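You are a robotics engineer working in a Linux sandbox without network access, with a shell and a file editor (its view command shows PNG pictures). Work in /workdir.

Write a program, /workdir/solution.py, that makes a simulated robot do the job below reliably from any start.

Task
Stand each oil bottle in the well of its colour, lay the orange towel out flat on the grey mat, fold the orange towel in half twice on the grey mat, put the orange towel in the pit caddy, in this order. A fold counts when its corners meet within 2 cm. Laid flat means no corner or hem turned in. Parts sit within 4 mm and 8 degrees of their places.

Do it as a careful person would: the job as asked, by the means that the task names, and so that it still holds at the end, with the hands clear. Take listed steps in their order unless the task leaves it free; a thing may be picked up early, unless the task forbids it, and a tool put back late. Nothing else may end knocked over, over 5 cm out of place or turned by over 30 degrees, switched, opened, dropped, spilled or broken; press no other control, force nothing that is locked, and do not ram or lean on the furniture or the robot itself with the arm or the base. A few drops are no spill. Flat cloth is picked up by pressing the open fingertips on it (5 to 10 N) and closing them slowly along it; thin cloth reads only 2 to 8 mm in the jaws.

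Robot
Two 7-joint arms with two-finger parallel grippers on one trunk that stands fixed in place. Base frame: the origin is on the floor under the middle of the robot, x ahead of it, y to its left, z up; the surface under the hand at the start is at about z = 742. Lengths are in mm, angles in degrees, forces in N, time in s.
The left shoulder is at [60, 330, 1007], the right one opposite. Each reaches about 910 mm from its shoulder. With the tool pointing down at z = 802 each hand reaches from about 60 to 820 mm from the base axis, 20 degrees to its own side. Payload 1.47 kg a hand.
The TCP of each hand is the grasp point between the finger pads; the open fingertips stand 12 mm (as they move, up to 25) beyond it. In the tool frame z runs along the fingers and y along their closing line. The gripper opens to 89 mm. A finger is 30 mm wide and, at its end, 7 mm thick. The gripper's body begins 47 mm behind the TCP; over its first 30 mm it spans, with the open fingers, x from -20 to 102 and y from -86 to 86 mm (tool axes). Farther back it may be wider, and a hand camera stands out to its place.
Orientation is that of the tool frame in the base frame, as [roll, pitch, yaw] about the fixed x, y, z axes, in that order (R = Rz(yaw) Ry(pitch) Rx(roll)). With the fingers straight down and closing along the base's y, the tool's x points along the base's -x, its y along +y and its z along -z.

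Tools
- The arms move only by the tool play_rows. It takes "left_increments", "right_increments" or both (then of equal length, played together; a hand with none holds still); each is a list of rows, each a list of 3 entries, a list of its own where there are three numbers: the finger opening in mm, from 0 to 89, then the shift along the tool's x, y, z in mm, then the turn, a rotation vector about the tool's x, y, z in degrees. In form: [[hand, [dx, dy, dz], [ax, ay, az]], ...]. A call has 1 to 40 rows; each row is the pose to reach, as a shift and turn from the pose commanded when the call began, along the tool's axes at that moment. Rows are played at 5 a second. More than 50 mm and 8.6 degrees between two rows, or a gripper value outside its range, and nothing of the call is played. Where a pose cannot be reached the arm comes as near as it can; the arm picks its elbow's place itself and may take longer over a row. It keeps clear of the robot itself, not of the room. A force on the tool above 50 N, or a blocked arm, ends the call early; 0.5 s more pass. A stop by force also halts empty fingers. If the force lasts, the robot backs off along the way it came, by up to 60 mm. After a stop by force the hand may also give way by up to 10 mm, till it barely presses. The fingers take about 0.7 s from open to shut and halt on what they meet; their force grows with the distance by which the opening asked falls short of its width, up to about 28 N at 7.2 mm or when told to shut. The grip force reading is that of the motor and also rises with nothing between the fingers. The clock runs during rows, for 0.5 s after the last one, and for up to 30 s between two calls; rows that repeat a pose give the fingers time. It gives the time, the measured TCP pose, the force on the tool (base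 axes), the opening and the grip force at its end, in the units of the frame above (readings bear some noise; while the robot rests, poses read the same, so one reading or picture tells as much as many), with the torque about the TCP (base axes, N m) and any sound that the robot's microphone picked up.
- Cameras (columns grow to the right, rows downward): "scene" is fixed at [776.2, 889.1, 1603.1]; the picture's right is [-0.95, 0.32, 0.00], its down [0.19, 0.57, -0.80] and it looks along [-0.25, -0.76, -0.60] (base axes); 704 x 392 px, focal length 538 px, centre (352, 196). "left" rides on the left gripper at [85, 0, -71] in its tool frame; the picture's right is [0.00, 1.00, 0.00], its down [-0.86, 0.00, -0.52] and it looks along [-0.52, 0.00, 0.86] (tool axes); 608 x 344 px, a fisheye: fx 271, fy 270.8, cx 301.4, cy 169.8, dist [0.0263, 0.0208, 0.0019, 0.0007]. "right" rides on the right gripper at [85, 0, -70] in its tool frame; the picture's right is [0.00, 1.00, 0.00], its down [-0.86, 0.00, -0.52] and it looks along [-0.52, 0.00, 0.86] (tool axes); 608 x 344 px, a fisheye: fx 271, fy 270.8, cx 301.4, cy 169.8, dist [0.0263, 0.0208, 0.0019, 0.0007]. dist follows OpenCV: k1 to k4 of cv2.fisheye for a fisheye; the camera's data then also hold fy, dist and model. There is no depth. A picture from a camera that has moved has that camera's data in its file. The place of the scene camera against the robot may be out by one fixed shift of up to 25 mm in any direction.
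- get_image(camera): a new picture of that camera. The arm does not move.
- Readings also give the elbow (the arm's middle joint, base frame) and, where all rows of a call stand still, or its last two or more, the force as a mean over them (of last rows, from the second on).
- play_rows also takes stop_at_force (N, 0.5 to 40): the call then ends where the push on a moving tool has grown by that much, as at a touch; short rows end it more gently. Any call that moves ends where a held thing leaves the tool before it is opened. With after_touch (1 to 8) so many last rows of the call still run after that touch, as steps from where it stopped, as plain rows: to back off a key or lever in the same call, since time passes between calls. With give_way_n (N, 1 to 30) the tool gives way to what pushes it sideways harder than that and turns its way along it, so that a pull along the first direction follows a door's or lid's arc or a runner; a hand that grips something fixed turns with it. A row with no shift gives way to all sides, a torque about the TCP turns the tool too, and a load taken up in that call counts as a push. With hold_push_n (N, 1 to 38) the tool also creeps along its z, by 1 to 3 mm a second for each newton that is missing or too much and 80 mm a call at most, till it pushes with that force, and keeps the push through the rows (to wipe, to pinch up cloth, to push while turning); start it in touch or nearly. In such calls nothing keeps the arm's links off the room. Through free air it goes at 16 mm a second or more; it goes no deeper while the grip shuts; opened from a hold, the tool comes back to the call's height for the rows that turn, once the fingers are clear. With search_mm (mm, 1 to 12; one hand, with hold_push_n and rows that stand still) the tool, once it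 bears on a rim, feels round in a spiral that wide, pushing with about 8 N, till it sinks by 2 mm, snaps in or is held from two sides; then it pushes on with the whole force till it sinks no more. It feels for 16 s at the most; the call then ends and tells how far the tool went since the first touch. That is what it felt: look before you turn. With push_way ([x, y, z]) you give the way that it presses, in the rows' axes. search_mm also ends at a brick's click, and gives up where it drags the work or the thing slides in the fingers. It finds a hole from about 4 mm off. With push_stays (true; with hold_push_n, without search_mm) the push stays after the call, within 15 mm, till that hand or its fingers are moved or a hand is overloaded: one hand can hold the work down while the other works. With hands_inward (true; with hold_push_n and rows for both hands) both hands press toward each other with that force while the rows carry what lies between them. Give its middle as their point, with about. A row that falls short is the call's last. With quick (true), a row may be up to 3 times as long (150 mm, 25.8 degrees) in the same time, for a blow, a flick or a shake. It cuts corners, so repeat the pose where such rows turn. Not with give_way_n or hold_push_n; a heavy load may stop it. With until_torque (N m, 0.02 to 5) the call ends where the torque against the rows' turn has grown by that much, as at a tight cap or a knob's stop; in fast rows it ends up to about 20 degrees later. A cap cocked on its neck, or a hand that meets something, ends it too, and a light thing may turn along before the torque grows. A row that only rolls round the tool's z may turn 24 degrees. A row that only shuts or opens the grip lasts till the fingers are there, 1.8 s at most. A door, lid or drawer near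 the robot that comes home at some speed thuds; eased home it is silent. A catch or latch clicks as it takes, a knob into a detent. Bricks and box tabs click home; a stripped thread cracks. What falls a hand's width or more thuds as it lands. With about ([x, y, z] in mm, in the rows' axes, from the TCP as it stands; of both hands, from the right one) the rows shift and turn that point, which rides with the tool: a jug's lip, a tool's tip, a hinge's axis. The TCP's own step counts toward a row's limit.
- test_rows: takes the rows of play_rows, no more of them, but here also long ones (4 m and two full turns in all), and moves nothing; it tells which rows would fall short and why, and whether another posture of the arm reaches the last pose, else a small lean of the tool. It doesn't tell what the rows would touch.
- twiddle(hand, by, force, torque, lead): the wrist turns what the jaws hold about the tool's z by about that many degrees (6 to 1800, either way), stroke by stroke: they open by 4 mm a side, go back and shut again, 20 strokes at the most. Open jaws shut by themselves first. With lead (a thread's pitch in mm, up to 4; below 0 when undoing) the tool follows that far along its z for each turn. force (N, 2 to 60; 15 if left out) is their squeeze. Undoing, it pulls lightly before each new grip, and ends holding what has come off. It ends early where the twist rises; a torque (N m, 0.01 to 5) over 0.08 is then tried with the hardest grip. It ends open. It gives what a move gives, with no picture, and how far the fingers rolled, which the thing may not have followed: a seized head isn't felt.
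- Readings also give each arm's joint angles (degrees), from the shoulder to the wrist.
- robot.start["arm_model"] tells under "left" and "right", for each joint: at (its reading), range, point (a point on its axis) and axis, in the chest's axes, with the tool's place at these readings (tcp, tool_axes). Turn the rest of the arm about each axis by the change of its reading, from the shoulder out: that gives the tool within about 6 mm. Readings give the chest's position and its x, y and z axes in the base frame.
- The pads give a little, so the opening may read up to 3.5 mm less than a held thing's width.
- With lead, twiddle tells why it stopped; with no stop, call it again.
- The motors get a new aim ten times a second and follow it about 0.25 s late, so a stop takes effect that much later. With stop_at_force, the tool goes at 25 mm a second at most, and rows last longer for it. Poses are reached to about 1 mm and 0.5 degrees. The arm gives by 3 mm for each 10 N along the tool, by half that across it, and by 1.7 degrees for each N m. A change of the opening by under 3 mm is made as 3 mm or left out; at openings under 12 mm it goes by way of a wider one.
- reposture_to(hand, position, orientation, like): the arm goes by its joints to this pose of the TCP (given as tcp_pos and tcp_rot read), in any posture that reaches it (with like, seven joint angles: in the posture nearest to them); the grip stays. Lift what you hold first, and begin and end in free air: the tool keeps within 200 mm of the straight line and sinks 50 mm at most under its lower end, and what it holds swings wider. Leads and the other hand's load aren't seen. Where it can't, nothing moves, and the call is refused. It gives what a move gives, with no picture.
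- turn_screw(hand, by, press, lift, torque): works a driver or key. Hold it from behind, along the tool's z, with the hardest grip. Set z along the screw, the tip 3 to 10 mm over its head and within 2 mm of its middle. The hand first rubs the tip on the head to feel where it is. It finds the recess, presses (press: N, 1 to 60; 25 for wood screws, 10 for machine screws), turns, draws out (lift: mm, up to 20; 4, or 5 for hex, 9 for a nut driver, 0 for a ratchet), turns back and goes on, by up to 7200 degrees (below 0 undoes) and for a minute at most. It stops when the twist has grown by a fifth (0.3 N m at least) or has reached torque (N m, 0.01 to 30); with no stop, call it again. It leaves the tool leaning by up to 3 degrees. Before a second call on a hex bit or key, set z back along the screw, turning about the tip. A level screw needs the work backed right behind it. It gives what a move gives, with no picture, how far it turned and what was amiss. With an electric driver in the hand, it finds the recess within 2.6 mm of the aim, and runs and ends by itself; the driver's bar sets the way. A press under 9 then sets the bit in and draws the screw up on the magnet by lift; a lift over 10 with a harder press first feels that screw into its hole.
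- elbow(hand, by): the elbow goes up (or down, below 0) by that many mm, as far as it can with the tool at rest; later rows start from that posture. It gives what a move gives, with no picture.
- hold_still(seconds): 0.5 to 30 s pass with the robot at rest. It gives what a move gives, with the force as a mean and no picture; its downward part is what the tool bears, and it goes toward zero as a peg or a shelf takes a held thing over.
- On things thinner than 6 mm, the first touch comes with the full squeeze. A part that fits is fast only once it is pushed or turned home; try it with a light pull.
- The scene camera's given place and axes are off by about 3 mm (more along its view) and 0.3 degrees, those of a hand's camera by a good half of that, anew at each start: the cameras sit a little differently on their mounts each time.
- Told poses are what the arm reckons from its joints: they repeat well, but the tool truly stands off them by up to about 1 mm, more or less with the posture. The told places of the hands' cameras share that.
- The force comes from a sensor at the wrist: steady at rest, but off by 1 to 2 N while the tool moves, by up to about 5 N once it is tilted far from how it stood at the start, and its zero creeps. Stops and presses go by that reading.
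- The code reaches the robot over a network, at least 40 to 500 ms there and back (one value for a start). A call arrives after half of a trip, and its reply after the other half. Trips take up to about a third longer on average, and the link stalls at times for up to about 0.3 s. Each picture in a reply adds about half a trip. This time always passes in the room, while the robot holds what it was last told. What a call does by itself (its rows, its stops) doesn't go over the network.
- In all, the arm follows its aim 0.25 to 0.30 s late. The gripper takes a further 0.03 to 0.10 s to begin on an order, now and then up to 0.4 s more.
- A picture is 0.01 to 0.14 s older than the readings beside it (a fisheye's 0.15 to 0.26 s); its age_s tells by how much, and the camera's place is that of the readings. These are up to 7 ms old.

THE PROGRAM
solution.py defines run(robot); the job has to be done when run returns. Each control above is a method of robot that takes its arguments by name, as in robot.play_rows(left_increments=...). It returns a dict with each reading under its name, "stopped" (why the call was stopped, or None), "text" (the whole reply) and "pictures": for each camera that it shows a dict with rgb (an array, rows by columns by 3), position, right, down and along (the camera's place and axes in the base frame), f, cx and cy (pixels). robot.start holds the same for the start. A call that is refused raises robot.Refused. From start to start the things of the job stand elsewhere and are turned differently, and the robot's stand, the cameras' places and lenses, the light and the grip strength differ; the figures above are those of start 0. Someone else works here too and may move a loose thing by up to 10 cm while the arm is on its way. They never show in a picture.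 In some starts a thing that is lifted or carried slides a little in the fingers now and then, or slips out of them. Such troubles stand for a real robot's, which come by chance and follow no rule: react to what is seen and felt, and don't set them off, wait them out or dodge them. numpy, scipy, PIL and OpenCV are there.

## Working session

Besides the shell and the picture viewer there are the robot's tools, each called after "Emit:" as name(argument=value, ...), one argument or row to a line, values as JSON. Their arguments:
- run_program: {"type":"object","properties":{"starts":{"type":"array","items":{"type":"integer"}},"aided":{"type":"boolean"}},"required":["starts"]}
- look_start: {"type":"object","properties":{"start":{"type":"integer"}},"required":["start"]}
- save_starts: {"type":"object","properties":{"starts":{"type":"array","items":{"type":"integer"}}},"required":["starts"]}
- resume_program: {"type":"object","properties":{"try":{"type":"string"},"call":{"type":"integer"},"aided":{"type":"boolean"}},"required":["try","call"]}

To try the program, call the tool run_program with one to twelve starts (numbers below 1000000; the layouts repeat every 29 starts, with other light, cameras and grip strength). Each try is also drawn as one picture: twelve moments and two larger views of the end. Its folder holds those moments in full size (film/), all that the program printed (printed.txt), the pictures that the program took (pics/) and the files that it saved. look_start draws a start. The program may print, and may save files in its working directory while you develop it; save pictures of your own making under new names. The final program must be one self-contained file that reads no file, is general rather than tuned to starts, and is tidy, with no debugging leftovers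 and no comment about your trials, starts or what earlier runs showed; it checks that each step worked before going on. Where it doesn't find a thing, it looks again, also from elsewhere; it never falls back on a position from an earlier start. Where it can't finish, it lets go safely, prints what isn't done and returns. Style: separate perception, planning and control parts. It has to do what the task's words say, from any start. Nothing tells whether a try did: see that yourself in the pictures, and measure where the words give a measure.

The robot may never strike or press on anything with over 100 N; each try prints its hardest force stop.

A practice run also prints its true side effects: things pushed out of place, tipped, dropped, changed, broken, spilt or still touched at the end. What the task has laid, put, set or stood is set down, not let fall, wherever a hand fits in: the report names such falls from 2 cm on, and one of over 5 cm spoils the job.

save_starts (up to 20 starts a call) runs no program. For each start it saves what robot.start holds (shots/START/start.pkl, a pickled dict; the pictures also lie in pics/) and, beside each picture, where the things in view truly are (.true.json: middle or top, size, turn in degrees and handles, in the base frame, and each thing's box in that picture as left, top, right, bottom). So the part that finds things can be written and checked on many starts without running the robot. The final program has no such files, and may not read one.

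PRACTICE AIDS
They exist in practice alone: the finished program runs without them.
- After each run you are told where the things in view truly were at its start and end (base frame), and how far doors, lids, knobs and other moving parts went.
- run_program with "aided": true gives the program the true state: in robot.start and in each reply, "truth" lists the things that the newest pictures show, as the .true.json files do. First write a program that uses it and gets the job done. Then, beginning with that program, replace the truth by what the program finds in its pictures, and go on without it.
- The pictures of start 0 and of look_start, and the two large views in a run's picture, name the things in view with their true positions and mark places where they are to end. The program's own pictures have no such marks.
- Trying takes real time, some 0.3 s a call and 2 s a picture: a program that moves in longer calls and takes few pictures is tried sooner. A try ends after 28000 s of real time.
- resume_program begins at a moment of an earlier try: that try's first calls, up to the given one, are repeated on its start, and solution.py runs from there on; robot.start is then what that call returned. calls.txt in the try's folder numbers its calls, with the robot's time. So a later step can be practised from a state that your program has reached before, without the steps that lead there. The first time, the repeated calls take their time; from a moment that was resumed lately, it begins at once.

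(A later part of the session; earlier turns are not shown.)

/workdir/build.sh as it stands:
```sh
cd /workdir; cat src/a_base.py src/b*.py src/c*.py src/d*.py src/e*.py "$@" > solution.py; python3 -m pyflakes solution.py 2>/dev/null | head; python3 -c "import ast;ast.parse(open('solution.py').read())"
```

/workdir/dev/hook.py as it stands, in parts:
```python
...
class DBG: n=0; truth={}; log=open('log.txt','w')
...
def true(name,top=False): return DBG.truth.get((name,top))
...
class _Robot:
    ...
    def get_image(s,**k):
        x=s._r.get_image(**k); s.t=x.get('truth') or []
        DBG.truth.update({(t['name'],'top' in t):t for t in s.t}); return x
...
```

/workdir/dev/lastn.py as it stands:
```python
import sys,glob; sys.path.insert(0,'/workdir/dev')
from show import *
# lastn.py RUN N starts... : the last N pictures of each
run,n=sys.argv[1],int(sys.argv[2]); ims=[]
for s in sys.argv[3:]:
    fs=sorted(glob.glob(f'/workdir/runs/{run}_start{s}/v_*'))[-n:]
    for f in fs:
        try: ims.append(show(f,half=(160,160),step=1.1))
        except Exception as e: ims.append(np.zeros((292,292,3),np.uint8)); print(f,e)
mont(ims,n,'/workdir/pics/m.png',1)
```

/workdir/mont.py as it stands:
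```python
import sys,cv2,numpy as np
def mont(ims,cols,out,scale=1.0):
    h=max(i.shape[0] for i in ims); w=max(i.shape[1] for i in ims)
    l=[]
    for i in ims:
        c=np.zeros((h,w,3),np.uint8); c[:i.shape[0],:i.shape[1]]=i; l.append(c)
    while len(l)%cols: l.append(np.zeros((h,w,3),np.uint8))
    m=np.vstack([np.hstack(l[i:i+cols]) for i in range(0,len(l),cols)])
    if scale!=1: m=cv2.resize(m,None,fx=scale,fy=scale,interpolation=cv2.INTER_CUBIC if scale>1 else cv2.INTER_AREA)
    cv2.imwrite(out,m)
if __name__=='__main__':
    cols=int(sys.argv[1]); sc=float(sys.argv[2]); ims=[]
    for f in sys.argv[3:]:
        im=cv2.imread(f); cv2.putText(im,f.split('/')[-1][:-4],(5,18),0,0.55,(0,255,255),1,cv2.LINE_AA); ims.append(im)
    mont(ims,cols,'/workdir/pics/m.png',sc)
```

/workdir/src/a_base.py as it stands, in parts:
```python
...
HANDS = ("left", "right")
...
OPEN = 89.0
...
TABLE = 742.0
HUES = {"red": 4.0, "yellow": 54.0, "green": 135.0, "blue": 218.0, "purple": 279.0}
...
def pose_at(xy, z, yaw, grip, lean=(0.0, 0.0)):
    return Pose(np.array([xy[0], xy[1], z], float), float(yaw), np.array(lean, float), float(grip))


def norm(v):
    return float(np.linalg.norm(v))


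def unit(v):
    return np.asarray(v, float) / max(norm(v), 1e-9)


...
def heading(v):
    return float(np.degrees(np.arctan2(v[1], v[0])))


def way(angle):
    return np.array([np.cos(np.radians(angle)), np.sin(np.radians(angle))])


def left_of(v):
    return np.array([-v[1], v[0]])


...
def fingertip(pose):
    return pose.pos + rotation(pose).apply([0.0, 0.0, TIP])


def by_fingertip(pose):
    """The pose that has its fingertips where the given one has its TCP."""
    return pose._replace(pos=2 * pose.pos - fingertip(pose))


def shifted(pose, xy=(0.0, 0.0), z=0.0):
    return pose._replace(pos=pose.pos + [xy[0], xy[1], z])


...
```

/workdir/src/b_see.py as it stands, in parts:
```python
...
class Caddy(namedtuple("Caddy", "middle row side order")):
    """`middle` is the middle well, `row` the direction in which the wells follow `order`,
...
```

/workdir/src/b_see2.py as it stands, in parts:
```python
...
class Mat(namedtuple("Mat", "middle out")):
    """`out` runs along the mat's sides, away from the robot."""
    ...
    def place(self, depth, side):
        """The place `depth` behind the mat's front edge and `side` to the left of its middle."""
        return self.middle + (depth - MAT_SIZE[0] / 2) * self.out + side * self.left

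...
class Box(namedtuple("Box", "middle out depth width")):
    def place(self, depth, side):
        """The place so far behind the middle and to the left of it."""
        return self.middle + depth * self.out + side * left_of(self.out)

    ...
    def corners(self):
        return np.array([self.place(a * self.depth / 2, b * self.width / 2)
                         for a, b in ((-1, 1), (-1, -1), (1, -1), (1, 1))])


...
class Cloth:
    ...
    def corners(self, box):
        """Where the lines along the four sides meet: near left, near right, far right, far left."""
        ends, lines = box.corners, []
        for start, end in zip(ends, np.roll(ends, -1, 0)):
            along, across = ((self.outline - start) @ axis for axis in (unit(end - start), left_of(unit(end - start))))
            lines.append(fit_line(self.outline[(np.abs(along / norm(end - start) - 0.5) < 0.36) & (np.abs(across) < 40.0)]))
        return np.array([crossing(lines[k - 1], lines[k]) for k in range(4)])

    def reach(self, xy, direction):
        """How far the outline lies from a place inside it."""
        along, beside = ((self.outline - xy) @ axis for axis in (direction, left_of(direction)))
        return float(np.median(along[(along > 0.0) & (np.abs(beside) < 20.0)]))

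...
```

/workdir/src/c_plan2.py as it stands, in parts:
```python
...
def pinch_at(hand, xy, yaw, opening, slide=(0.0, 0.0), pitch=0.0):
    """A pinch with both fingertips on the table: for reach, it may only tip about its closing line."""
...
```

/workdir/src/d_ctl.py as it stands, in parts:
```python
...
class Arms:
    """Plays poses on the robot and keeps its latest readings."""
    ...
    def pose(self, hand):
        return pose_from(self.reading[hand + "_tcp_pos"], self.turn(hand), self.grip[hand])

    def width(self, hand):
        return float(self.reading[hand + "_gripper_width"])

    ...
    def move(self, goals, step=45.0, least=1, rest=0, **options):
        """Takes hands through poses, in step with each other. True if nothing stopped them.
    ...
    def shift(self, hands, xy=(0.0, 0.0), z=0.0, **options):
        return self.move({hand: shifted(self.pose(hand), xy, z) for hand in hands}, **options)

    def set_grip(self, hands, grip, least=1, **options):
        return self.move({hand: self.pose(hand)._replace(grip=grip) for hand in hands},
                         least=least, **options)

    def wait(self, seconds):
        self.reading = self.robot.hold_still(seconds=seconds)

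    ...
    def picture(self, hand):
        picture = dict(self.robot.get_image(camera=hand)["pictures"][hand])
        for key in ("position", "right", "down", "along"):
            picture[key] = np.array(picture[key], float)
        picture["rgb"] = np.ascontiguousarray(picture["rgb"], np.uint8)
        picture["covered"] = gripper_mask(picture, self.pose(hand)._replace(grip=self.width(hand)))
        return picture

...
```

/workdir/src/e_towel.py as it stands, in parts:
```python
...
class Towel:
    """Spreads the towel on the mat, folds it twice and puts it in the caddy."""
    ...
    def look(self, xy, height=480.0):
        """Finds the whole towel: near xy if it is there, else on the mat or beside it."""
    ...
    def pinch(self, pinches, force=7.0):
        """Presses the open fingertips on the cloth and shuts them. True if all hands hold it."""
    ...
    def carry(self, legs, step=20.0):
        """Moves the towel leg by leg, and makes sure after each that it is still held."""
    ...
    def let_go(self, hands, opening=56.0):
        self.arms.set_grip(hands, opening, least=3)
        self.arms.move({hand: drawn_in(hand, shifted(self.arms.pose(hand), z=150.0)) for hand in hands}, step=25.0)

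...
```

View /workdir/pics/m.png

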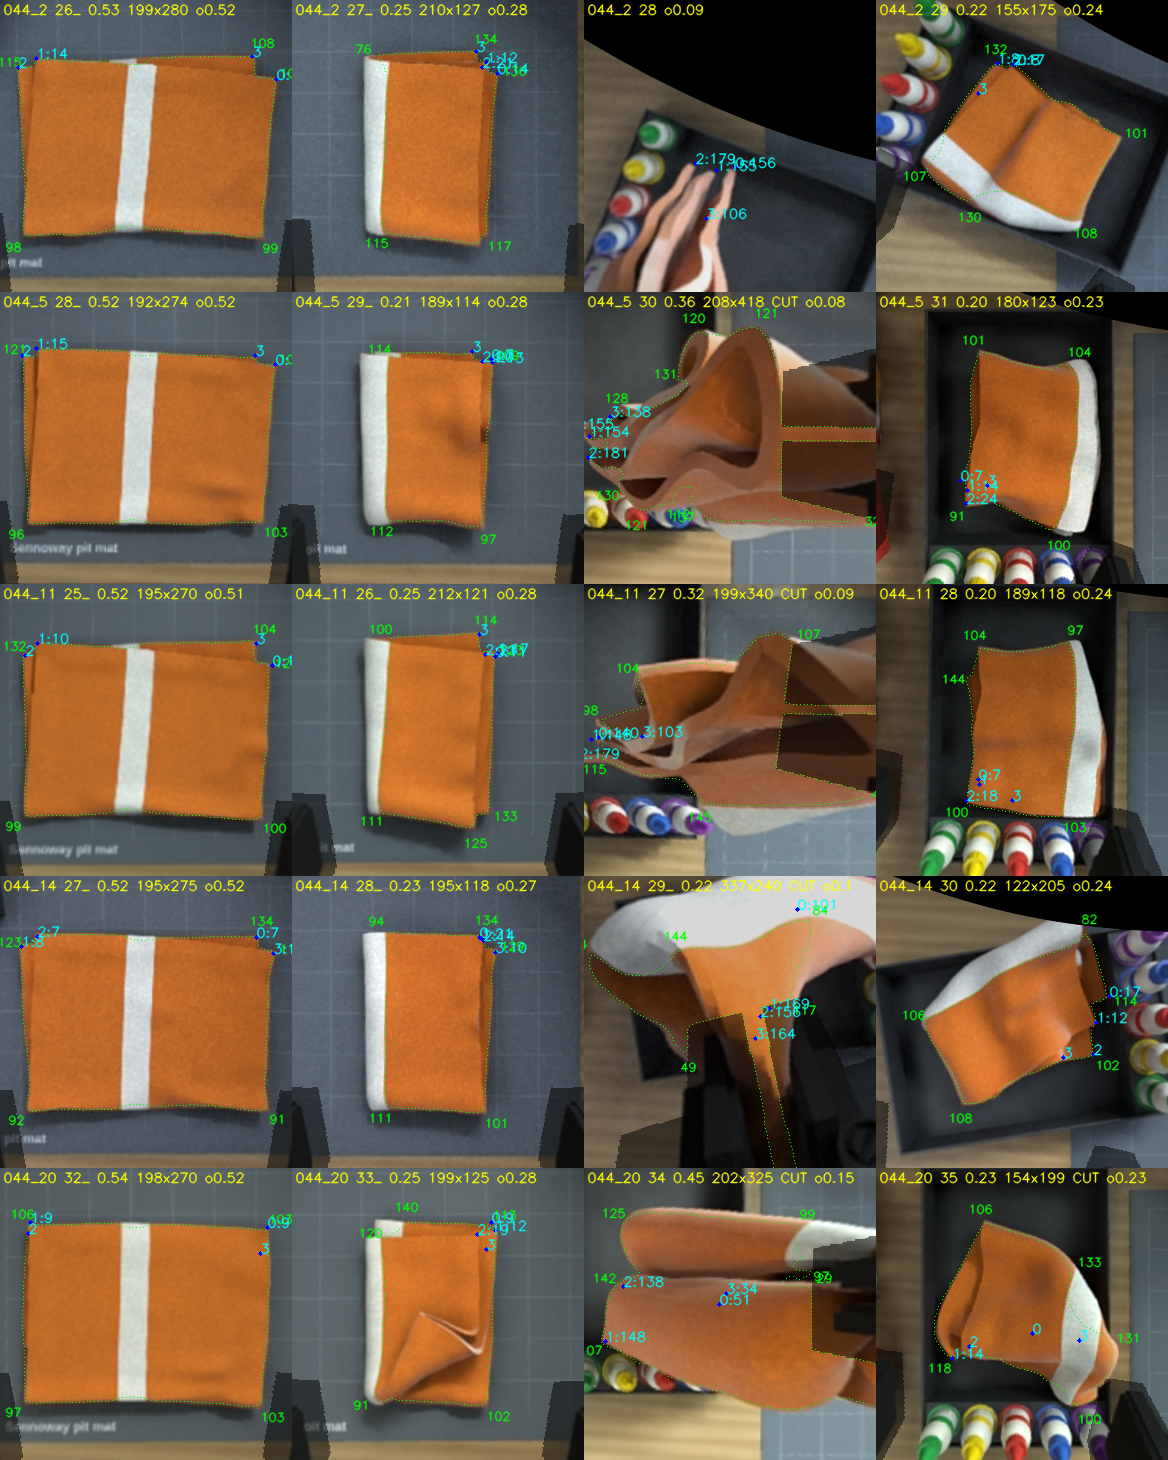

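```bash
cd /workdir; cat dev/e42.py dev/room.py; grep -h "F1\|F2" runs/040_start*/printed.txt | cut -c1-250; for s in 2 5 11 14; do tail -12 runs/044_start$s/calls.txt | cut -c1-100| head -0; done; grep -n "get_image" runs/044_start2/calls.txt | tail -5
```

```text
def cs(): return np.array(true('orange towel')['own_corners'],float)
def iv(v): return '(%s)'%','.join('%d'%round(x) for x in v)
def run(robot):
    A=Arms(robot); A.grip={h:OPEN for h in HANDS}
    cl=find_towel(A.picture('right'),A.pose('right').pos[:2]); box=cl.box(way(0.))
    V=[(44,10,18,16,9,0),(64,10,0,10,8,0),(64,10,28,10,8,0),(44,10,0,16,6,0),(50,-9,21,12,9,6),(56,10,24,22,6,0)]
    for k,(op,g,sl,f,rows,tilt) in enumerate(V):
        side=1 if k%2==0 else -1; over=-side*left_of(box.out)
        start=box.place(box.depth/2-(45,45,75,75,55,55)[k],side*box.width/2)
        xy=start+(g+op/2)*over
        p=by_fingertip(pose_at(xy,TABLE,heading(box.out),op,tilt*over))
        A.move({'right':[shifted(p,z=120.),shifted(p,z=40.)]})
        A.move({'right':shifted(p,z=-12.)},step=5.,stop_at_force=2.5)
        A.move({'right':A.pose('right')},least=6,hold_push_n=f)
        p0=A.pose('right')
        A.move({'right':shifted(p0,sl*over)._replace(grip=0.)},least=rows,hold_push_n=f)
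        w=A.width('right'); p1=A.pose('right')
        A.shift(['right'],z=30.,step=10.,rest=2); w2=A.width('right')
        A.picture('right'); c=cs()
        idx=np.argsort(np.linalg.norm(c[:,:2]-xy,axis=1))[:2]
        print(k,V[k],'w',w,w2,[iv(c[i]-[*box.place(box.depth/2,side*box.width/2),742]) for i in sorted(idx)])
        A.move({'right':shifted(p1,z=2.)},step=10.)
        A.move({'right':shifted(p0,z=1.)._replace(grip=op)},least=8)
        A.shift(['right'],z=100.)
        cl=find_towel(A.look('right',view_pose('right',box.middle+[30,0],350.,0.)),box.middle); box=cl.box(way(0.))
import sys,glob,json,pickle,os; sys.path.insert(0,'/workdir')
from solution import *
def room(s):
    T={}
    for f in glob.glob(f'/workdir/shots/{s%29}/pics/*.true.json'):
        j=json.load(open(f))
        for t in (j if isinstance(j,list) else j.get('things',j.get('truth',[]))): T[t['name'],'top' in t]=t
    c=np.array(T['pit caddy',False]['centre'][:2],float); tr=np.array(T['pit caddy',True]['top'][:2],float)
    a=T['pit caddy',False]; ang=a['yaw']
    inw=max((way(ang+90*k) for k in range(4)),key=lambda v:v@(tr-c))
    return Room(Caddy(c-115*inw,-left_of(inw),1,tuple(HUES)),Mat(np.array(T['grey mat',True]['top'][:2],float),way(0)))
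(4,4)F1 0.0 [8] box 196x265 0.53 sides [196, 191, 264, 264] L [-14.0, 0.0, -5.0] R [-9.0, -2.0, -4.0]
(7)F2 [9] box 196x255 0.41 sides [177, 214, 183, 273] 2: [-9.0, -3.0, -5.0] 3: [-19.0, 251.0, -3.0] 4: [-11.0, -1.0, 10.0] max 254
(4,4)F1 0.0 [9] box 193x262 0.52 sides [190, 190, 261, 261] L [-9.0, -5.0, -6.0] R [-9.0, -4.0, -15.0]
(7)F2 [10] box 194x252 0.41 sides [167, 214, 194, 268] 2: [-8.0, -5.0, -14.0] 3: [-7.0, 249.0, -16.0] 4: [-11.0, 0.0, 5.0] max 254
(4,4)F1 0.0 [7] box 197x267 0.53 sides [189, 197, 263, 267] L [-5.0, -5.0, -6.0] R [-11.0, -5.0, -6.0]
(8)F2 [8] box 200x137 0.25 sides [179, 212, 117, 140] 2: [-11.0, -6.0, -6.0] 3: [-98.0, 116.0, 22.0] 4: [-7.0, -4.0, 9.0] max 153
(6,5)F1 -2.6 [9] box 196x264 0.52 sides [189, 195, 259, 265] L [-14.0, 1.0, 0.0] R [-14.0, 1.0, 3.0]
(8)F2 [10] box 196x266 0.41 sides [160, 213, 188, 277] 2: [-13.0, 1.0, 3.0] 3: [-18.0, 255.0, 7.0] 4: [-14.0, -6.0, 15.0] max 261
(5,4)F1 -2.6 [10] box 208x280 0.57 sides [211, 191, 266, 277] L [-44.0, 20.0, 7.0] R [-16.0, 20.0, 1.0]
(7)F2 [11] box 215x114 0.24 sides [210, 215, 117, 100] 2: [-18.0, 20.0, 0.0] 3: [-40.0, 1.0, 17.0] 4: [0.0, -2.0, 11.0] max 43
(7,6)F1 0.0 [9] box 196x264 0.53 sides [189, 195, 262, 262] L [-8.0, -1.0, -5.0] R [-12.0, 0.0, -7.0]
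(13)F2 [10] box 195x129 0.25 sides [190, 195, 120, 130] 2: [-12.0, 0.0, -6.0] 3: [-9.0, 20.0, 11.0] 4: [-9.0, -4.0, 9.0] max 26
(6,6)F1 0.0 [7] box 194x265 0.52 sides [192, 189, 261, 260] L [-7.0, 0.0, -4.0] R [-17.0, -2.0, 0.0]
(9)F2 [8] box 196x132 0.25 sides [189, 197, 115, 135] 2: [-16.0, -2.0, -1.0] 3: [-11.0, 19.0, 17.0] 4: [-15.0, -9.0, 11.0] max 29
(4,4)F1 -2.6 [8] box 197x264 0.53 sides [191, 193, 258, 265] L [-15.0, -5.0, -4.0] R [-29.0, -6.0, -9.0]
(8)F2 [9] box 197x257 0.40 sides [143, 223, 197, 266] 2: [-28.0, -5.0, -8.0] 3: [-14.0, 251.0, -5.0] 4: [-13.0, -3.0, 5.0] max 256
158:158 272.7 s get_image
175:175 320.8 s get_image
192:192 348.5 s get_image
204:204 378.7 s get_image
214:214 394.9 s get_image
```

```bash
cd /workdir; cat > dev/x_common.py <<'E'
ROUNDS=14
def cs(): return np.array(true('orange towel')['own_corners'],float)
def iv(v): return '(%s)'%','.join('%d'%round(x) for x in v)
def setup(robot):
    A=Arms(robot); A.grip={h:A.width(h) for h in HANDS}
    A.picture('right')
    m=np.array(true('grey mat',True)['top'][:2],float)
    T=Towel(A,Caddy(m+[300,500],way(0.),1,tuple(HUES))); T.mat=Mat(m,way(0.))
    return A,T
def size(T,out=None):
    box=T.cloth.box(T.mat.out if out is None else out); return f'[{DBG.n}] {box.depth:.0f}x{box.width:.0f}'
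def stack(ids,out=(1.,0.)):
    c=cs()[ids]; M=np.array([[*out,0],[*left_of(np.array(out)),0],[0,0,1]]); d=(c-c[:,:].mean(0))@M.T; d[:,2]=c[:,2]-742
    return ' '.join(n+iv(v) for n,v in zip('ABCD',d))+f" max {max(norm((a-b)[:2]) for a,b in combinations(c,2)):.0f}"
def ridge2(T,op=44.,force=14.,bias=0.,along=0.,lean=50.,drag=135.,zend=24.):
    A=T.arms; cl=T.cloth; box=cl.box(T.mat.out); k=cl.corners(box)
    out=unit(left_of(k[1]-k[0])); go=-left_of(out)
    mid=box.place(along,0.); mid=mid+go*(cl.reach(mid,go)-cl.reach(mid,-go))/2+bias*go
    yaw=heading(out); p=pinch_at('right',mid,yaw,op)
    T.pinch({'right':p},force); print('w%.1f'%A.width('right'),end=' ')
    def at(s,z,l): return {'right':by_fingertip(pose_at(mid+s*go,TABLE+z,yaw,0.,-l*go+p.pose.lean))}
    T.carry([at(0,140,0)],step=15.); A.wait(1.); print('w%.1f'%A.width('right'),end=' ')
    T.carry([at(s,z,l*lean) for s,z,l in ((15,112,.1),(55,80,.5),(100,44,.9),(drag,zend,1))],step=10.)
    A.set_grip(['right'],44.,least=3); A.shift(['right'],40*go,40.,step=15.); A.shift(['right'],z=100.)
    return mid+70*go
def names():
    c=cs(); o=sorted(range(4),key=lambda i:c[i,1]); r=sorted(o[:2],key=lambda i:c[i,2]); l=sorted(o[2:],key=lambda i:c[i,2])
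    return r,l
E
cat > dev/e45.py <<'E'
def run(robot):
    A,T=setup(robot)
    T.look(cs()[:,:2].mean(0)-[95,0],380.)
    r,l=names(); c=cs(); print('L',iv(c[l[1]]-c[l[0]]),'R',iv(c[r[1]]-c[r[0]]))
    ids=[r[0],r[1],l[1],l[0]]
    T.look(ridge2(T,**P),330.); print(P,size(T),stack(ids))
E
echo "P=dict()" > dev/p.py; sh build.sh dev/x_common.py dev/p.py dev/e45.py dev/hook.py; grep -n get_image runs/040_start{1,11,14}/calls.txt | tail -30 | awk -F: '{print $1,$3}' | awk '{print $1,$2}' | tr '\n' ' '; ls runs | grep 040
```

```text
runs/040_start1/calls.txt 4 runs/040_start1/calls.txt 6 runs/040_start1/calls.txt 9 runs/040_start1/calls.txt 11 runs/040_start1/calls.txt 30 runs/040_start1/calls.txt 49 runs/040_start1/calls.txt 70 runs/040_start1/calls.txt 87 runs/040_start1/calls.txt 104 runs/040_start11/calls.txt 4 runs/040_start11/calls.txt 6 runs/040_start11/calls.txt 9 runs/040_start11/calls.txt 11 runs/040_start11/calls.txt 30 runs/040_start11/calls.txt 49 runs/040_start11/calls.txt 70 runs/040_start11/calls.txt 91 runs/040_start11/calls.txt 108 runs/040_start11/calls.txt 125 runs/040_start14/calls.txt 4 runs/040_start14/calls.txt 6 runs/040_start14/calls.txt 9 runs/040_start14/calls.txt 11 runs/040_start14/calls.txt 30 runs/040_start14/calls.txt 49 runs/040_start14/calls.txt 68 runs/040_start14/calls.txt 89 runs/040_start14/calls.txt 106 runs/040_start14/calls.txt 123 040_start1
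040_start11
040_start12
040_start14
040_start20
040_start26
040_start3
040_start9
```

Emit:
resume_program(
  try="040_start11",
  call=108,
  aided=true,
)

```text
start 11: the program ran to its end; ended at 264 s after 19 calls; force stops 0; side effects: none; picture: runs/045_start11/film.png
truly, at the start (base frame, mm): pit caddy middle [742.0, 153.0, 760.0], turned -91.0 degrees; green capped oil middle [689.0, 98.0, 791.0], turned -91.0 degrees; yellow capped oil middle [691.0, 210.0, 791.0], turned -91.0 degrees; red capped oil middle [740.0, 125.0, 791.0], turned -91.0 degrees; blue capped oil middle [690.0, 154.0, 791.0], turned -91.0 degrees; purple capped oil middle [741.0, 181.0, 791.0], turned -91.0 degrees; orange towel middle [460.0, 227.0, 763.0], its own corners [[470.0, 221.0, 743.0], [546.0, 291.0, 763.0], [486.0, 316.0, 791.0], [509.0, 102.0, 743.0]], 26% lying open; grey mat top [615.0, -205.0, 741.0], turned 90.0 degrees; pit caddy top [762.0, 152.0, 744.0], turned 89.0 degrees; brown spares carton right bottom flap middle [650.0, 515.0, 744.0], turned to -0.0 degrees (shut 90.0, open 0.0); brown spares carton back bottom flap middle [646.0, 545.0, 751.0], turned to 0.0 degrees (shut 90.0, open 0.0)
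truly, at the end (base frame, mm): pit caddy middle [742.0, 153.0, 760.0], turned -91.0 degrees; green capped oil middle [689.0, 98.0, 791.0], turned -91.0 degrees; yellow capped oil middle [691.0, 210.0, 791.0], turned -91.0 degrees; red capped oil middle [740.0, 125.0, 791.0], turned -91.0 degrees; blue capped oil middle [690.0, 154.0, 791.0], turned -91.0 degrees; purple capped oil middle [741.0, 181.0, 791.0], turned -91.0 degrees; orange towel middle [511.0, -219.0, 761.0], its own corners [[564.0, -164.0, 744.0], [600.0, -150.0, 746.0], [585.0, -142.0, 745.0], [551.0, -176.0, 744.0]], 26% lying open; grey mat top [615.0, -205.0, 741.0], turned 90.0 degrees; pit caddy top [762.0, 152.0, 744.0], turned 89.0 degrees; brown spares carton right bottom flap middle [650.0, 515.0, 744.0], turned to -0.0 degrees (shut 90.0, open 0.0); brown spares carton back bottom flap middle [646.0, 545.0, 751.0], turned to 0.0 degrees (shut 90.0, open 0.0); folded club t-shirt middle [495.0, -555.0, 771.0], turned -89.0 degrees; folded club t-shirt middle [505.0, -551.0, 750.0], turned -91.0 degrees; brown spares carton back wall middle [732.0, 545.0, 751.0], turned to 178.0 degrees (shut 90.0, open 0.0); red tape gun middle [774.0, 352.0, 769.0], turned 10.0 degrees
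truly, parts that move: brown spares carton right bottom flap turns from 90 (shut) to 0 (open) degrees: -0 at the start, -0 to -0 on the way, -0 at the end; brown spares carton back bottom flap turns from 90 (shut) to 0 (open) degrees: 0 at the start, 0 to 0 on the way, 0 at the end; brown spares carton right wall turns from 90 (shut) to 0 (open) degrees: 2 at the start, 2 to 2 on the way, 2 at the end; brown spares carton back wall turns from 90 (shut) to 0 (open) degrees: 178 at the start, 178 to 178 on the way, 178 at the end
L (9,5,6) R (9,4,15)
w7.2 w6.4 {} [3] 201x110 A(-24,-18,2) B(-11,-6,2) C(25,8,4) D(10,16,3) max 55
```

```bash
cd /workdir; cat > dev/ends.py <<'E'
import sys,glob; sys.path.insert(0,'/workdir/dev')
import cv2,numpy as np
# ends.py DIR... : film moments cropped round the mat
import os
rows=[]
for d in sys.argv[1:]:
    fs=sorted(glob.glob(f'/workdir/runs/{d}/film/*.png'))
    print(d,[os.path.basename(f) for f in fs], cv2.imread(fs[0]).shape)
E
python dev/ends.py 045_start11; python dev/lastn.py 045 2 11
```

```text
045_start11 ['00_0s.png', '01_19s.png', '02_39s.png', '03_58s.png', '04_76s.png', '05_93s.png', '06_110s.png', '07_132s.png', '08_158s.png', '09_187s.png', '10_225s.png', '11_264s.png'] (400, 640, 3)
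```

View /workdir/runs/045_start11/film.png

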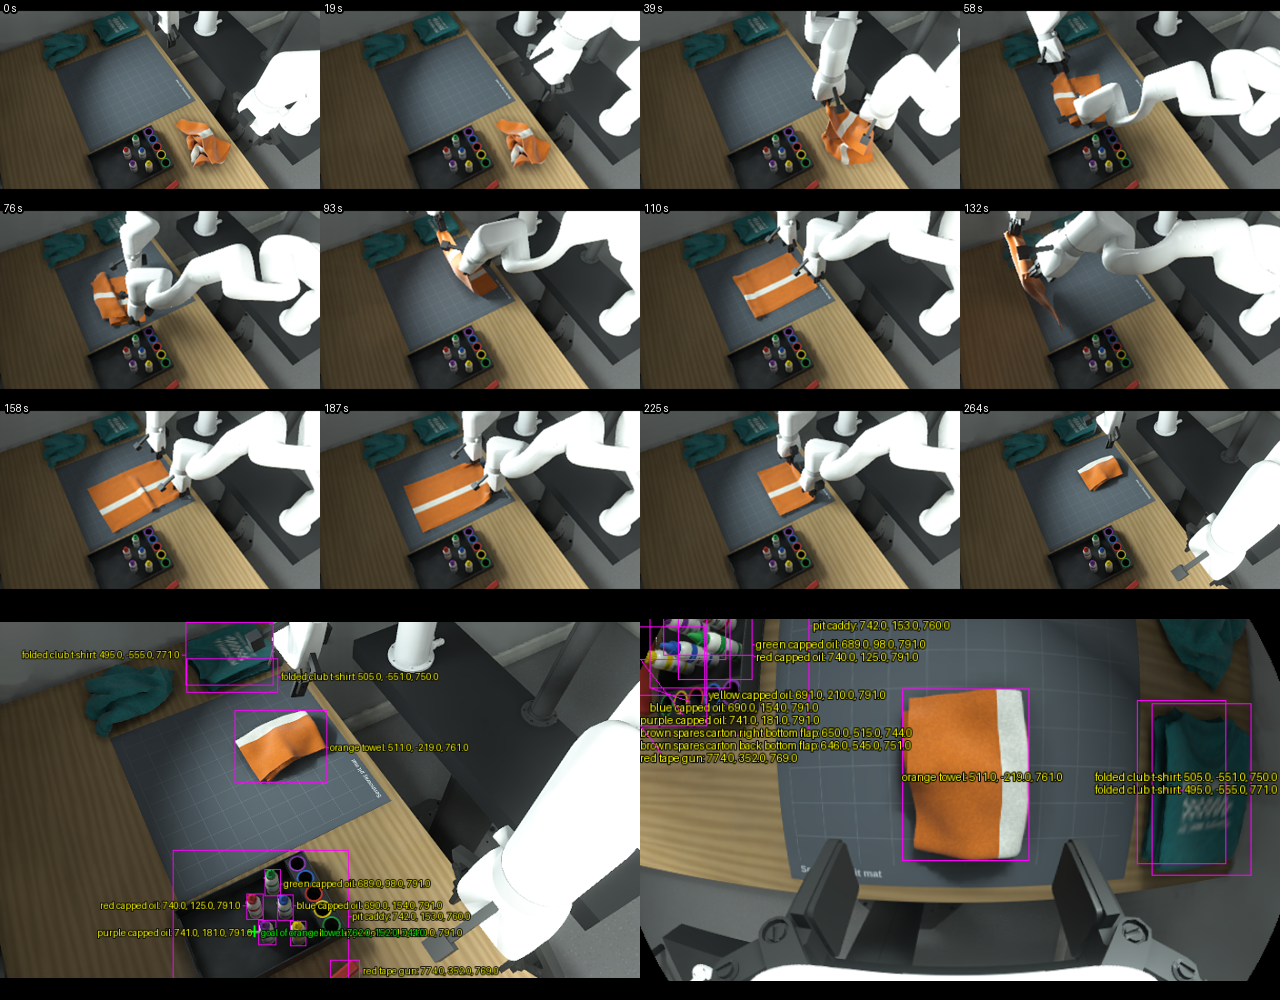

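View /workdir/pics/m.png

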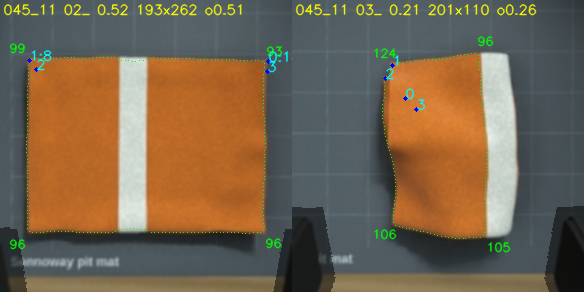

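```bash
cd /workdir; for s in 2 5 11 12 14 20; do echo -n "$s: "; grep get_image runs/044_start$s/calls.txt | tail -5 | awk '{printf "%s ",$1}'; echo; done
cat > dev/e46.py <<'E'
def carry(T,op,gap,force,slide,lean=0.,back=True,tilt=0.):
    A=T.arms; cl=T.cloth; box=cl.box(T.mat.out); out=box.out
    end=box.middle-cl.reach(box.middle,-out)*out
    xy=end+(gap+op/2)*out; yaw=heading(out)+90
    p=pinch_at('right',xy,yaw,op,slide*out)
    if tilt: p=p._replace(pose=by_fingertip(pose_at(xy,TABLE,yaw,op,tilt*out)))
    T.pinch({'right':p},force); p1=A.pose('right'); print('w%.1f z%.0f'%(A.width('right'),fingertip(p1)[2]-742),end=' ')
    x0=fingertip(p1)[:2]
    def at(s,z,l=0.): return {'right':by_fingertip(pose_at(x0+s*out,TABLE+z,yaw,0.,l*out+p.pose.lean))}
    T.carry([at(20,75),at(70,135),at(110,185),at(115,230)],step=15.); A.wait(1.)
    A.picture('right'); print('w%.1f'%A.width('right'),'hang',iv(cs()[IDS,2]-742),end=' ')
    T.carry([at(115,165),at(110,145),at(70,100),at(35,58),at(0,25),at(-8,fingertip(p1)[2]-742+3)],step=12.)
    if back:
        A.move({'right':A.pose('right')},least=3,hold_push_n=4.)
        A.move({'right':shifted(A.pose('right'),-slide*out)._replace(grip=op)},least=8,hold_push_n=4.)
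    else: A.set_grip(['right'],op,least=5)
    A.shift(['right'],z=100.,step=15.)
    return box.middle
def run(robot):
    global IDS
    A,T=setup(robot)
    T.look(cs()[:,:2].mean(0)-[95,-60],330.)
    IDS=np.argsort(cs()[:,2]); print(size(T),stack(IDS))
    for v in V:
        print(v,end=' ')
        try: xy=carry(T,*v)
        except Slipped: print('slip'); T.let_go(['right']); xy=T.cloth.middle
        T.look(xy,330.); print(size(T),stack(IDS))
E
echo "V=[(64,6,20,0),(50,-6,15,0),(50,-6,15,18),(64,6,10,0)]" > dev/p.py; sh build.sh dev/x_common.py dev/p.py dev/e46.py dev/hook.py
```

```text
2: 158 175 192 204 214 
5: 204 221 238 250 260 
11: 165 182 199 211 221 
12: 216 233 250 262 272 
14: 159 176 193 205 215 
20: 276 293 310 322 332 
```

Emit:
resume_program(
  try="044_start11",
  call=199,
  aided=true,
)

```text
start 11: the program ran to its end; ended at 510 s after 81 calls; force stops 0; side effects: none; picture: runs/046_start11/film.png
truly, at the start (base frame, mm): pit caddy middle [742.0, 153.0, 760.0], turned -91.0 degrees; green capped oil middle [689.0, 98.0, 791.0], turned -91.0 degrees; yellow capped oil middle [691.0, 210.0, 791.0], turned -91.0 degrees; red capped oil middle [740.0, 125.0, 791.0], turned -91.0 degrees; blue capped oil middle [690.0, 154.0, 791.0], turned -91.0 degrees; purple capped oil middle [741.0, 181.0, 791.0], turned -91.0 degrees; orange towel middle [460.0, 227.0, 763.0], its own corners [[470.0, 221.0, 743.0], [546.0, 291.0, 763.0], [486.0, 316.0, 791.0], [509.0, 102.0, 743.0]], 26% lying open; grey mat top [615.0, -205.0, 741.0], turned 90.0 degrees; pit caddy top [762.0, 152.0, 744.0], turned 89.0 degrees; brown spares carton right bottom flap middle [650.0, 515.0, 744.0], turned to -0.0 degrees (shut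 90.0, open 0.0); brown spares carton back bottom flap middle [646.0, 545.0, 751.0], turned to 0.0 degrees (shut 90.0, open 0.0)
truly, at the end (base frame, mm): pit caddy middle [742.0, 153.0, 760.0], turned -91.0 degrees; green capped oil middle [629.0, 226.0, 791.0], turned -91.0 degrees; yellow capped oil middle [628.0, 191.0, 791.0], turned -91.0 degrees; red capped oil middle [628.0, 155.0, 791.0], turned -166.0 degrees; blue capped oil middle [627.0, 119.0, 791.0], turned -91.0 degrees; purple capped oil middle [627.0, 84.0, 791.0], turned -91.0 degrees; orange towel middle [529.0, -192.0, 754.0], its own corners [[616.0, -258.0, 748.0], [594.0, -266.0, 748.0], [574.0, -276.0, 753.0], [603.0, -183.0, 744.0]], 28% lying open; grey mat top [615.0, -205.0, 741.0], turned 90.0 degrees; pit caddy top [762.0, 152.0, 744.0], turned 89.0 degrees; brown spares carton right bottom flap middle [650.0, 515.0, 744.0], turned to -0.0 degrees (shut 90.0, open 0.0); brown spares carton back bottom flap middle [646.0, 545.0, 751.0], turned to 0.0 degrees (shut 90.0, open 0.0); folded club t-shirt middle [495.0, -555.0, 771.0], turned -89.0 degrees; folded club t-shirt middle [505.0, -551.0, 750.0], turned -91.0 degrees; brown spares carton back wall middle [732.0, 545.0, 751.0], turned to 178.0 degrees (shut 90.0, open 0.0); red tape gun middle [774.0, 352.0, 769.0], turned 10.0 degrees
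truly, parts that move: brown spares carton right bottom flap turns from 90 (shut) to 0 (open) degrees: -0 at the start, -0 to -0 on the way, -0 at the end; brown spares carton back bottom flap turns from 90 (shut) to 0 (open) degrees: 0 at the start, 0 to 0 on the way, 0 at the end; brown spares carton right wall turns from 90 (shut) to 0 (open) degrees: 2 at the start, 2 to 2 on the way, 2 at the end; brown spares carton back wall turns from 90 (shut) to 0 (open) degrees: 178 at the start, 178 to 178 on the way, 178 at the end; brown spares carton back top flap turns from 90 (shut) to 0 (open) degrees: 0 at the start, 0 to 0 on the way, 0 at the end
[2] 211x120 A(18,9,2) B(-7,-7,11) C(-5,-8,17) D(-7,5,21) max 30
(64, 6, 20, 0) w16.8 z9 w14.7 hang (69,105,109,122) [4] 183x121 A(0,18,2) B(-6,-7,7) C(6,-10,12) D(1,-2,18) max 29
(50, -6, 15, 0) w13.6 z13 w12.5 hang (31,63,97,118) [6] 173x124 A(8,32,2) B(-20,-7,2) C(12,-13,2) D(0,-13,10) max 48
(50, -6, 15, 18) w55.7 z146 slip
[7] 178x126 A(16,32,2) B(-12,-6,2) C(4,-14,2) D(-7,-12,12) max 51
(64, 6, 10, 0) w17.6 z12 w16.3 hang (57,87,114,141) [9] 203x157 A(6,63,2) B(19,-12,6) C(-3,-20,6) D(-23,-30,11) max 97
```

Emit:
resume_program(
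  try="044_start14",
  call=193,
  aided=true,
)

```text
start 14: the program ran to its end; ended at 606 s after 91 calls; force stops 0; side effects: none; picture: runs/047_start14/film.png
truly, at the start (base frame, mm): pit caddy middle [647.0, 188.0, 761.0], turned 9.0 degrees; green capped oil middle [710.0, 145.0, 793.0], turned 9.0 degrees; yellow capped oil middle [600.0, 128.0, 793.0], turned 9.0 degrees; red capped oil middle [675.0, 190.0, 793.0], turned 9.0 degrees; blue capped oil middle [655.0, 136.0, 793.0], turned 9.0 degrees; purple capped oil middle [619.0, 181.0, 793.0], turned 9.0 degrees; orange towel middle [390.0, 329.0, 763.0], its own corners [[399.0, 315.0, 743.0], [466.0, 399.0, 754.0], [402.0, 430.0, 783.0], [462.0, 247.0, 743.0]], 26% lying open; grey mat top [565.0, -105.0, 741.0], turned 90.0 degrees; pit caddy top [644.0, 207.0, 745.0], turned -171.0 degrees
truly, at the end (base frame, mm): pit caddy middle [647.0, 188.0, 761.0], turned 9.0 degrees; green capped oil middle [595.0, 65.0, 793.0], turned 9.0 degrees; yellow capped oil middle [630.0, 70.0, 793.0], turned 9.0 degrees; red capped oil middle [664.0, 75.0, 793.0], turned 18.0 degrees; blue capped oil middle [700.0, 81.0, 793.0], turned 9.0 degrees; purple capped oil middle [734.0, 86.0, 793.0], turned 32.0 degrees; orange towel middle [449.0, -152.0, 758.0], its own corners [[526.0, -177.0, 745.0], [531.0, -203.0, 752.0], [523.0, -230.0, 744.0], [497.0, -225.0, 744.0]], 26% lying open; grey mat top [565.0, -105.0, 741.0], turned 90.0 degrees; pit caddy top [644.0, 207.0, 745.0], turned -171.0 degrees; folded club t-shirt middle [445.0, -455.0, 771.0], turned -89.0 degrees; folded club t-shirt middle [455.0, -450.0, 750.0], turned -91.0 degrees; red tape gun middle [724.0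, 452.0, 769.0], turned 10.0 degrees; brown spares carton right bottom flap middle [599.0, 615.0, 744.0], turned to -0.0 degrees (shut 90.0, open 0.0); brown spares carton back bottom flap middle [595.0, 645.0, 751.0], turned to 0.0 degrees (shut 90.0, open 0.0); brown spares carton right wall middle [682.0, 615.0, 744.0], turned to 2.0 degrees (shut 90.0, open 0.0); brown spares carton back wall middle [682.0, 645.0, 751.0], turned to 178.0 degrees (shut 90.0, open 0.0)
truly, parts that move: brown spares carton right bottom flap turns from 90 (shut) to 0 (open) degrees: -0 at the start, -0 to -0 on the way, -0 at the end; brown spares carton back bottom flap turns from 90 (shut) to 0 (open) degrees: 0 at the start, 0 to 0 on the way, 0 at the end; brown spares carton right wall turns from 90 (shut) to 0 (open) degrees: 2 at the start, 2 to 2 on the way, 2 at the end; brown spares carton back wall turns from 90 (shut) to 0 (open) degrees: 178 at the start, 178 to 178 on the way, 178 at the end; brown spares carton front bottom flap turns from 90 (shut) to 0 (open) degrees: 0 at the start, 0 to 0 on the way, 0 at the end; brown spares carton back top flap turns from 90 (shut) to 0 (open) degrees: 0 at the start, 0 to 0 on the way, 0 at the end
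[2] 195x118 A(7,4,4) B(-11,-12,10) C(1,2,14) D(2,5,21) max 24
(64, 6, 20, 0) w20.8 z10 w16.4 hang (86,111,102,108) [4] 199x124 A(-1,8,2) B(-15,-13,9) C(7,-3,11) D(8,9,18) max 32
(50, -6, 15, 0) w13.7 z10 w8.8 hang (48,88,75,87) [6] 186x127 A(10,20,4) B(-22,-17,2) C(6,-10,4) D(6,7,16) max 48
(50, -6, 15, 18) w12.4 z11 w10.7 hang (42,81,75,83) [8] 188x129 A(-1,30,2) B(-18,-20,2) C(5,-20,3) D(13,9,9) max 53
(64, 6, 10, 0) w13.7 z16 w12.0 hang (54,97,99,106) [10] 190x129 A(7,32,3) B(-22,-16,2) C(4,-21,2) D(12,6,10) max 56
```

```bash
cd /workdir; cat >> dev/x_common.py <<'E'
FILM=[]
def observe(T,xy,d=260.,z=860.,lean=62.,az=-90.):
    T.arms.move({'left':pose_at(xy-d*way(az),z,az,OPEN,lean*way(az))})
def snap(T):
    im=T.arms.robot.get_image(camera='left')['pictures']['left']['rgb']; FILM.append(np.array(im)); cv2.imwrite(f'film_{len(FILM):02d}.png',np.array(im)[...,::-1])
def filmed(T,legs,step):
    for leg in legs:
        T.arms.move(leg,step=step,rest=2); snap(T)
E
cat > dev/e48.py <<'E'
def carry(T,op,gap,force,slide,lean=0.,back=True,tilt=0.):
    A=T.arms; cl=T.cloth; box=cl.box(T.mat.out); out=box.out
    end=box.middle-cl.reach(box.middle,-out)*out
    xy=end+(gap+op/2)*out; yaw=heading(out)+90
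    p=pinch_at('right',xy,yaw,op,slide*out)
    T.pinch({'right':p},force); p1=A.pose('right'); print('w%.1f z%.0f'%(A.width('right'),fingertip(p1)[2]-742),end=' ')
    observe(T,box.middle,d=230.,z=850.,lean=80.); A.wait(.5); snap(T)
    x0=fingertip(p1)[:2]
    def at(s,z,l=0.): return {'right':by_fingertip(pose_at(x0+s*out,TABLE+z,yaw,0.,l*out+p.pose.lean))}
    filmed(T,[at(20,75),at(70,135),at(115,200)],15.); A.wait(1.)
    A.picture('right'); print('w%.1f'%A.width('right'),'hang',iv(cs()[IDS,2]-742),end=' ')
    filmed(T,[at(115,165),at(110,145),at(70,100),at(35,58),at(0,25),at(-8,fingertip(p1)[2]-742+3)],12.)
    A.move({'right':A.pose('right')},least=3,hold_push_n=4.)
    A.move({'right':shifted(A.pose('right'),-slide*out)._replace(grip=op)},least=8,hold_push_n=4.); snap(T)
    A.shift(['right'],z=100.,step=15.,rest=2); snap(T)
    return box.middle
def run(robot):
    global IDS
    A,T=setup(robot)
    T.look(cs()[:,:2].mean(0)-[95,-60],330.)
    IDS=np.argsort(cs()[:,2]); print(size(T),stack(IDS))
    for v in V:
        print(v,end=' ')
        xy=carry(T,*v)
        T.look(xy,330.); print(size(T),stack(IDS))
E
cat > dev/film.py <<'E'
import sys,glob; sys.path.insert(0,'/workdir/dev')
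import cv2,numpy as np
from mont import mont
fs=sorted(glob.glob(f'/workdir/runs/{sys.argv[1]}/film_*.png')); x0,x1,y0,y1=map(int,sys.argv[3:7]) if len(sys.argv)>3 else (130,480,0,300)
ims=[]
for i,f in enumerate(fs):
    im=cv2.imread(f)[y0:y1,x0:x1].copy(); im=np.uint8(np.clip(im*(230/np.percentile(im,99)),0,255)); cv2.putText(im,str(i+1),(3,14),0,0.5,(0,255,255),1); ims.append(im)
mont(ims,int(sys.argv[2]),'/workdir/pics/m.png',1)
E
echo "V=[(64,6,20,0)]" > dev/p.py; sh build.sh dev/x_common.py dev/p.py dev/e48.py dev/hook.py
```

```text
(no output)
```

Emit:
resume_program(
  try="044_start11",
  call=199,
  aided=true,
)

```text
start 11: the program ran to its end; ended at 420 s after 40 calls; force stops 0; side effects: none; picture: runs/048_start11/film.png
truly, at the start (base frame, mm): pit caddy middle [742.0, 153.0, 760.0], turned -91.0 degrees; green capped oil middle [689.0, 98.0, 791.0], turned -91.0 degrees; yellow capped oil middle [691.0, 210.0, 791.0], turned -91.0 degrees; red capped oil middle [740.0, 125.0, 791.0], turned -91.0 degrees; blue capped oil middle [690.0, 154.0, 791.0], turned -91.0 degrees; purple capped oil middle [741.0, 181.0, 791.0], turned -91.0 degrees; orange towel middle [460.0, 227.0, 763.0], its own corners [[470.0, 221.0, 743.0], [546.0, 291.0, 763.0], [486.0, 316.0, 791.0], [509.0, 102.0, 743.0]], 26% lying open; grey mat top [615.0, -205.0, 741.0], turned 90.0 degrees; pit caddy top [762.0, 152.0, 744.0], turned 89.0 degrees; brown spares carton right bottom flap middle [650.0, 515.0, 744.0], turned to -0.0 degrees (shut 90.0, open 0.0); brown spares carton back bottom flap middle [646.0, 545.0, 751.0], turned to 0.0 degrees (shut 90.0, open 0.0)
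truly, at the end (base frame, mm): pit caddy middle [742.0, 153.0, 760.0], turned -91.0 degrees; green capped oil middle [629.0, 226.0, 791.0], turned -91.0 degrees; yellow capped oil middle [628.0, 191.0, 791.0], turned -91.0 degrees; red capped oil middle [628.0, 155.0, 791.0], turned -166.0 degrees; blue capped oil middle [627.0, 119.0, 791.0], turned -91.0 degrees; purple capped oil middle [627.0, 84.0, 791.0], turned -91.0 degrees; orange towel middle [503.0, -189.0, 754.0], its own corners [[583.0, -257.0, 753.0], [584.0, -258.0, 759.0], [581.0, -246.0, 763.0], [607.0, -241.0, 744.0]], 28% lying open; grey mat top [615.0, -205.0, 741.0], turned 90.0 degrees; pit caddy top [762.0, 152.0, 744.0], turned 89.0 degrees; brown spares carton right bottom flap middle [650.0, 515.0, 744.0], turned to -0.0 degrees (shut 90.0, open 0.0); brown spares carton back bottom flap middle [646.0, 545.0, 751.0], turned to 0.0 degrees (shut 90.0, open 0.0); folded club t-shirt middle [495.0, -555.0, 771.0], turned -89.0 degrees; folded club t-shirt middle [505.0, -551.0, 750.0], turned -91.0 degrees; red tape gun middle [774.0, 352.0, 769.0], turned 10.0 degrees
truly, parts that move: brown spares carton right bottom flap turns from 90 (shut) to 0 (open) degrees: -0 at the start, -0 to -0 on the way, -0 at the end; brown spares carton back bottom flap turns from 90 (shut) to 0 (open) degrees: 0 at the start, 0 to 0 on the way, 0 at the end; brown spares carton right wall turns from 90 (shut) to 0 (open) degrees: 2 at the start, 2 to 2 on the way, 2 at the end; brown spares carton back wall turns from 90 (shut) to 0 (open) degrees: 178 at the start, 178 to 178 on the way, 178 at the end
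[2] 211x121 A(18,9,2) B(-7,-7,11) C(-5,-8,17) D(-7,5,21) max 30
(64, 6, 20, 0) w55.7 z141 w0.0 hang (2,11,17,21) [4] 211x122 A(18,10,2) B(-6,-6,11) C(-5,-8,17) D(-8,4,21) max 29
```

```bash
cd /workdir; python dev/film.py 048_start11 4
```

```text
(no output)
```

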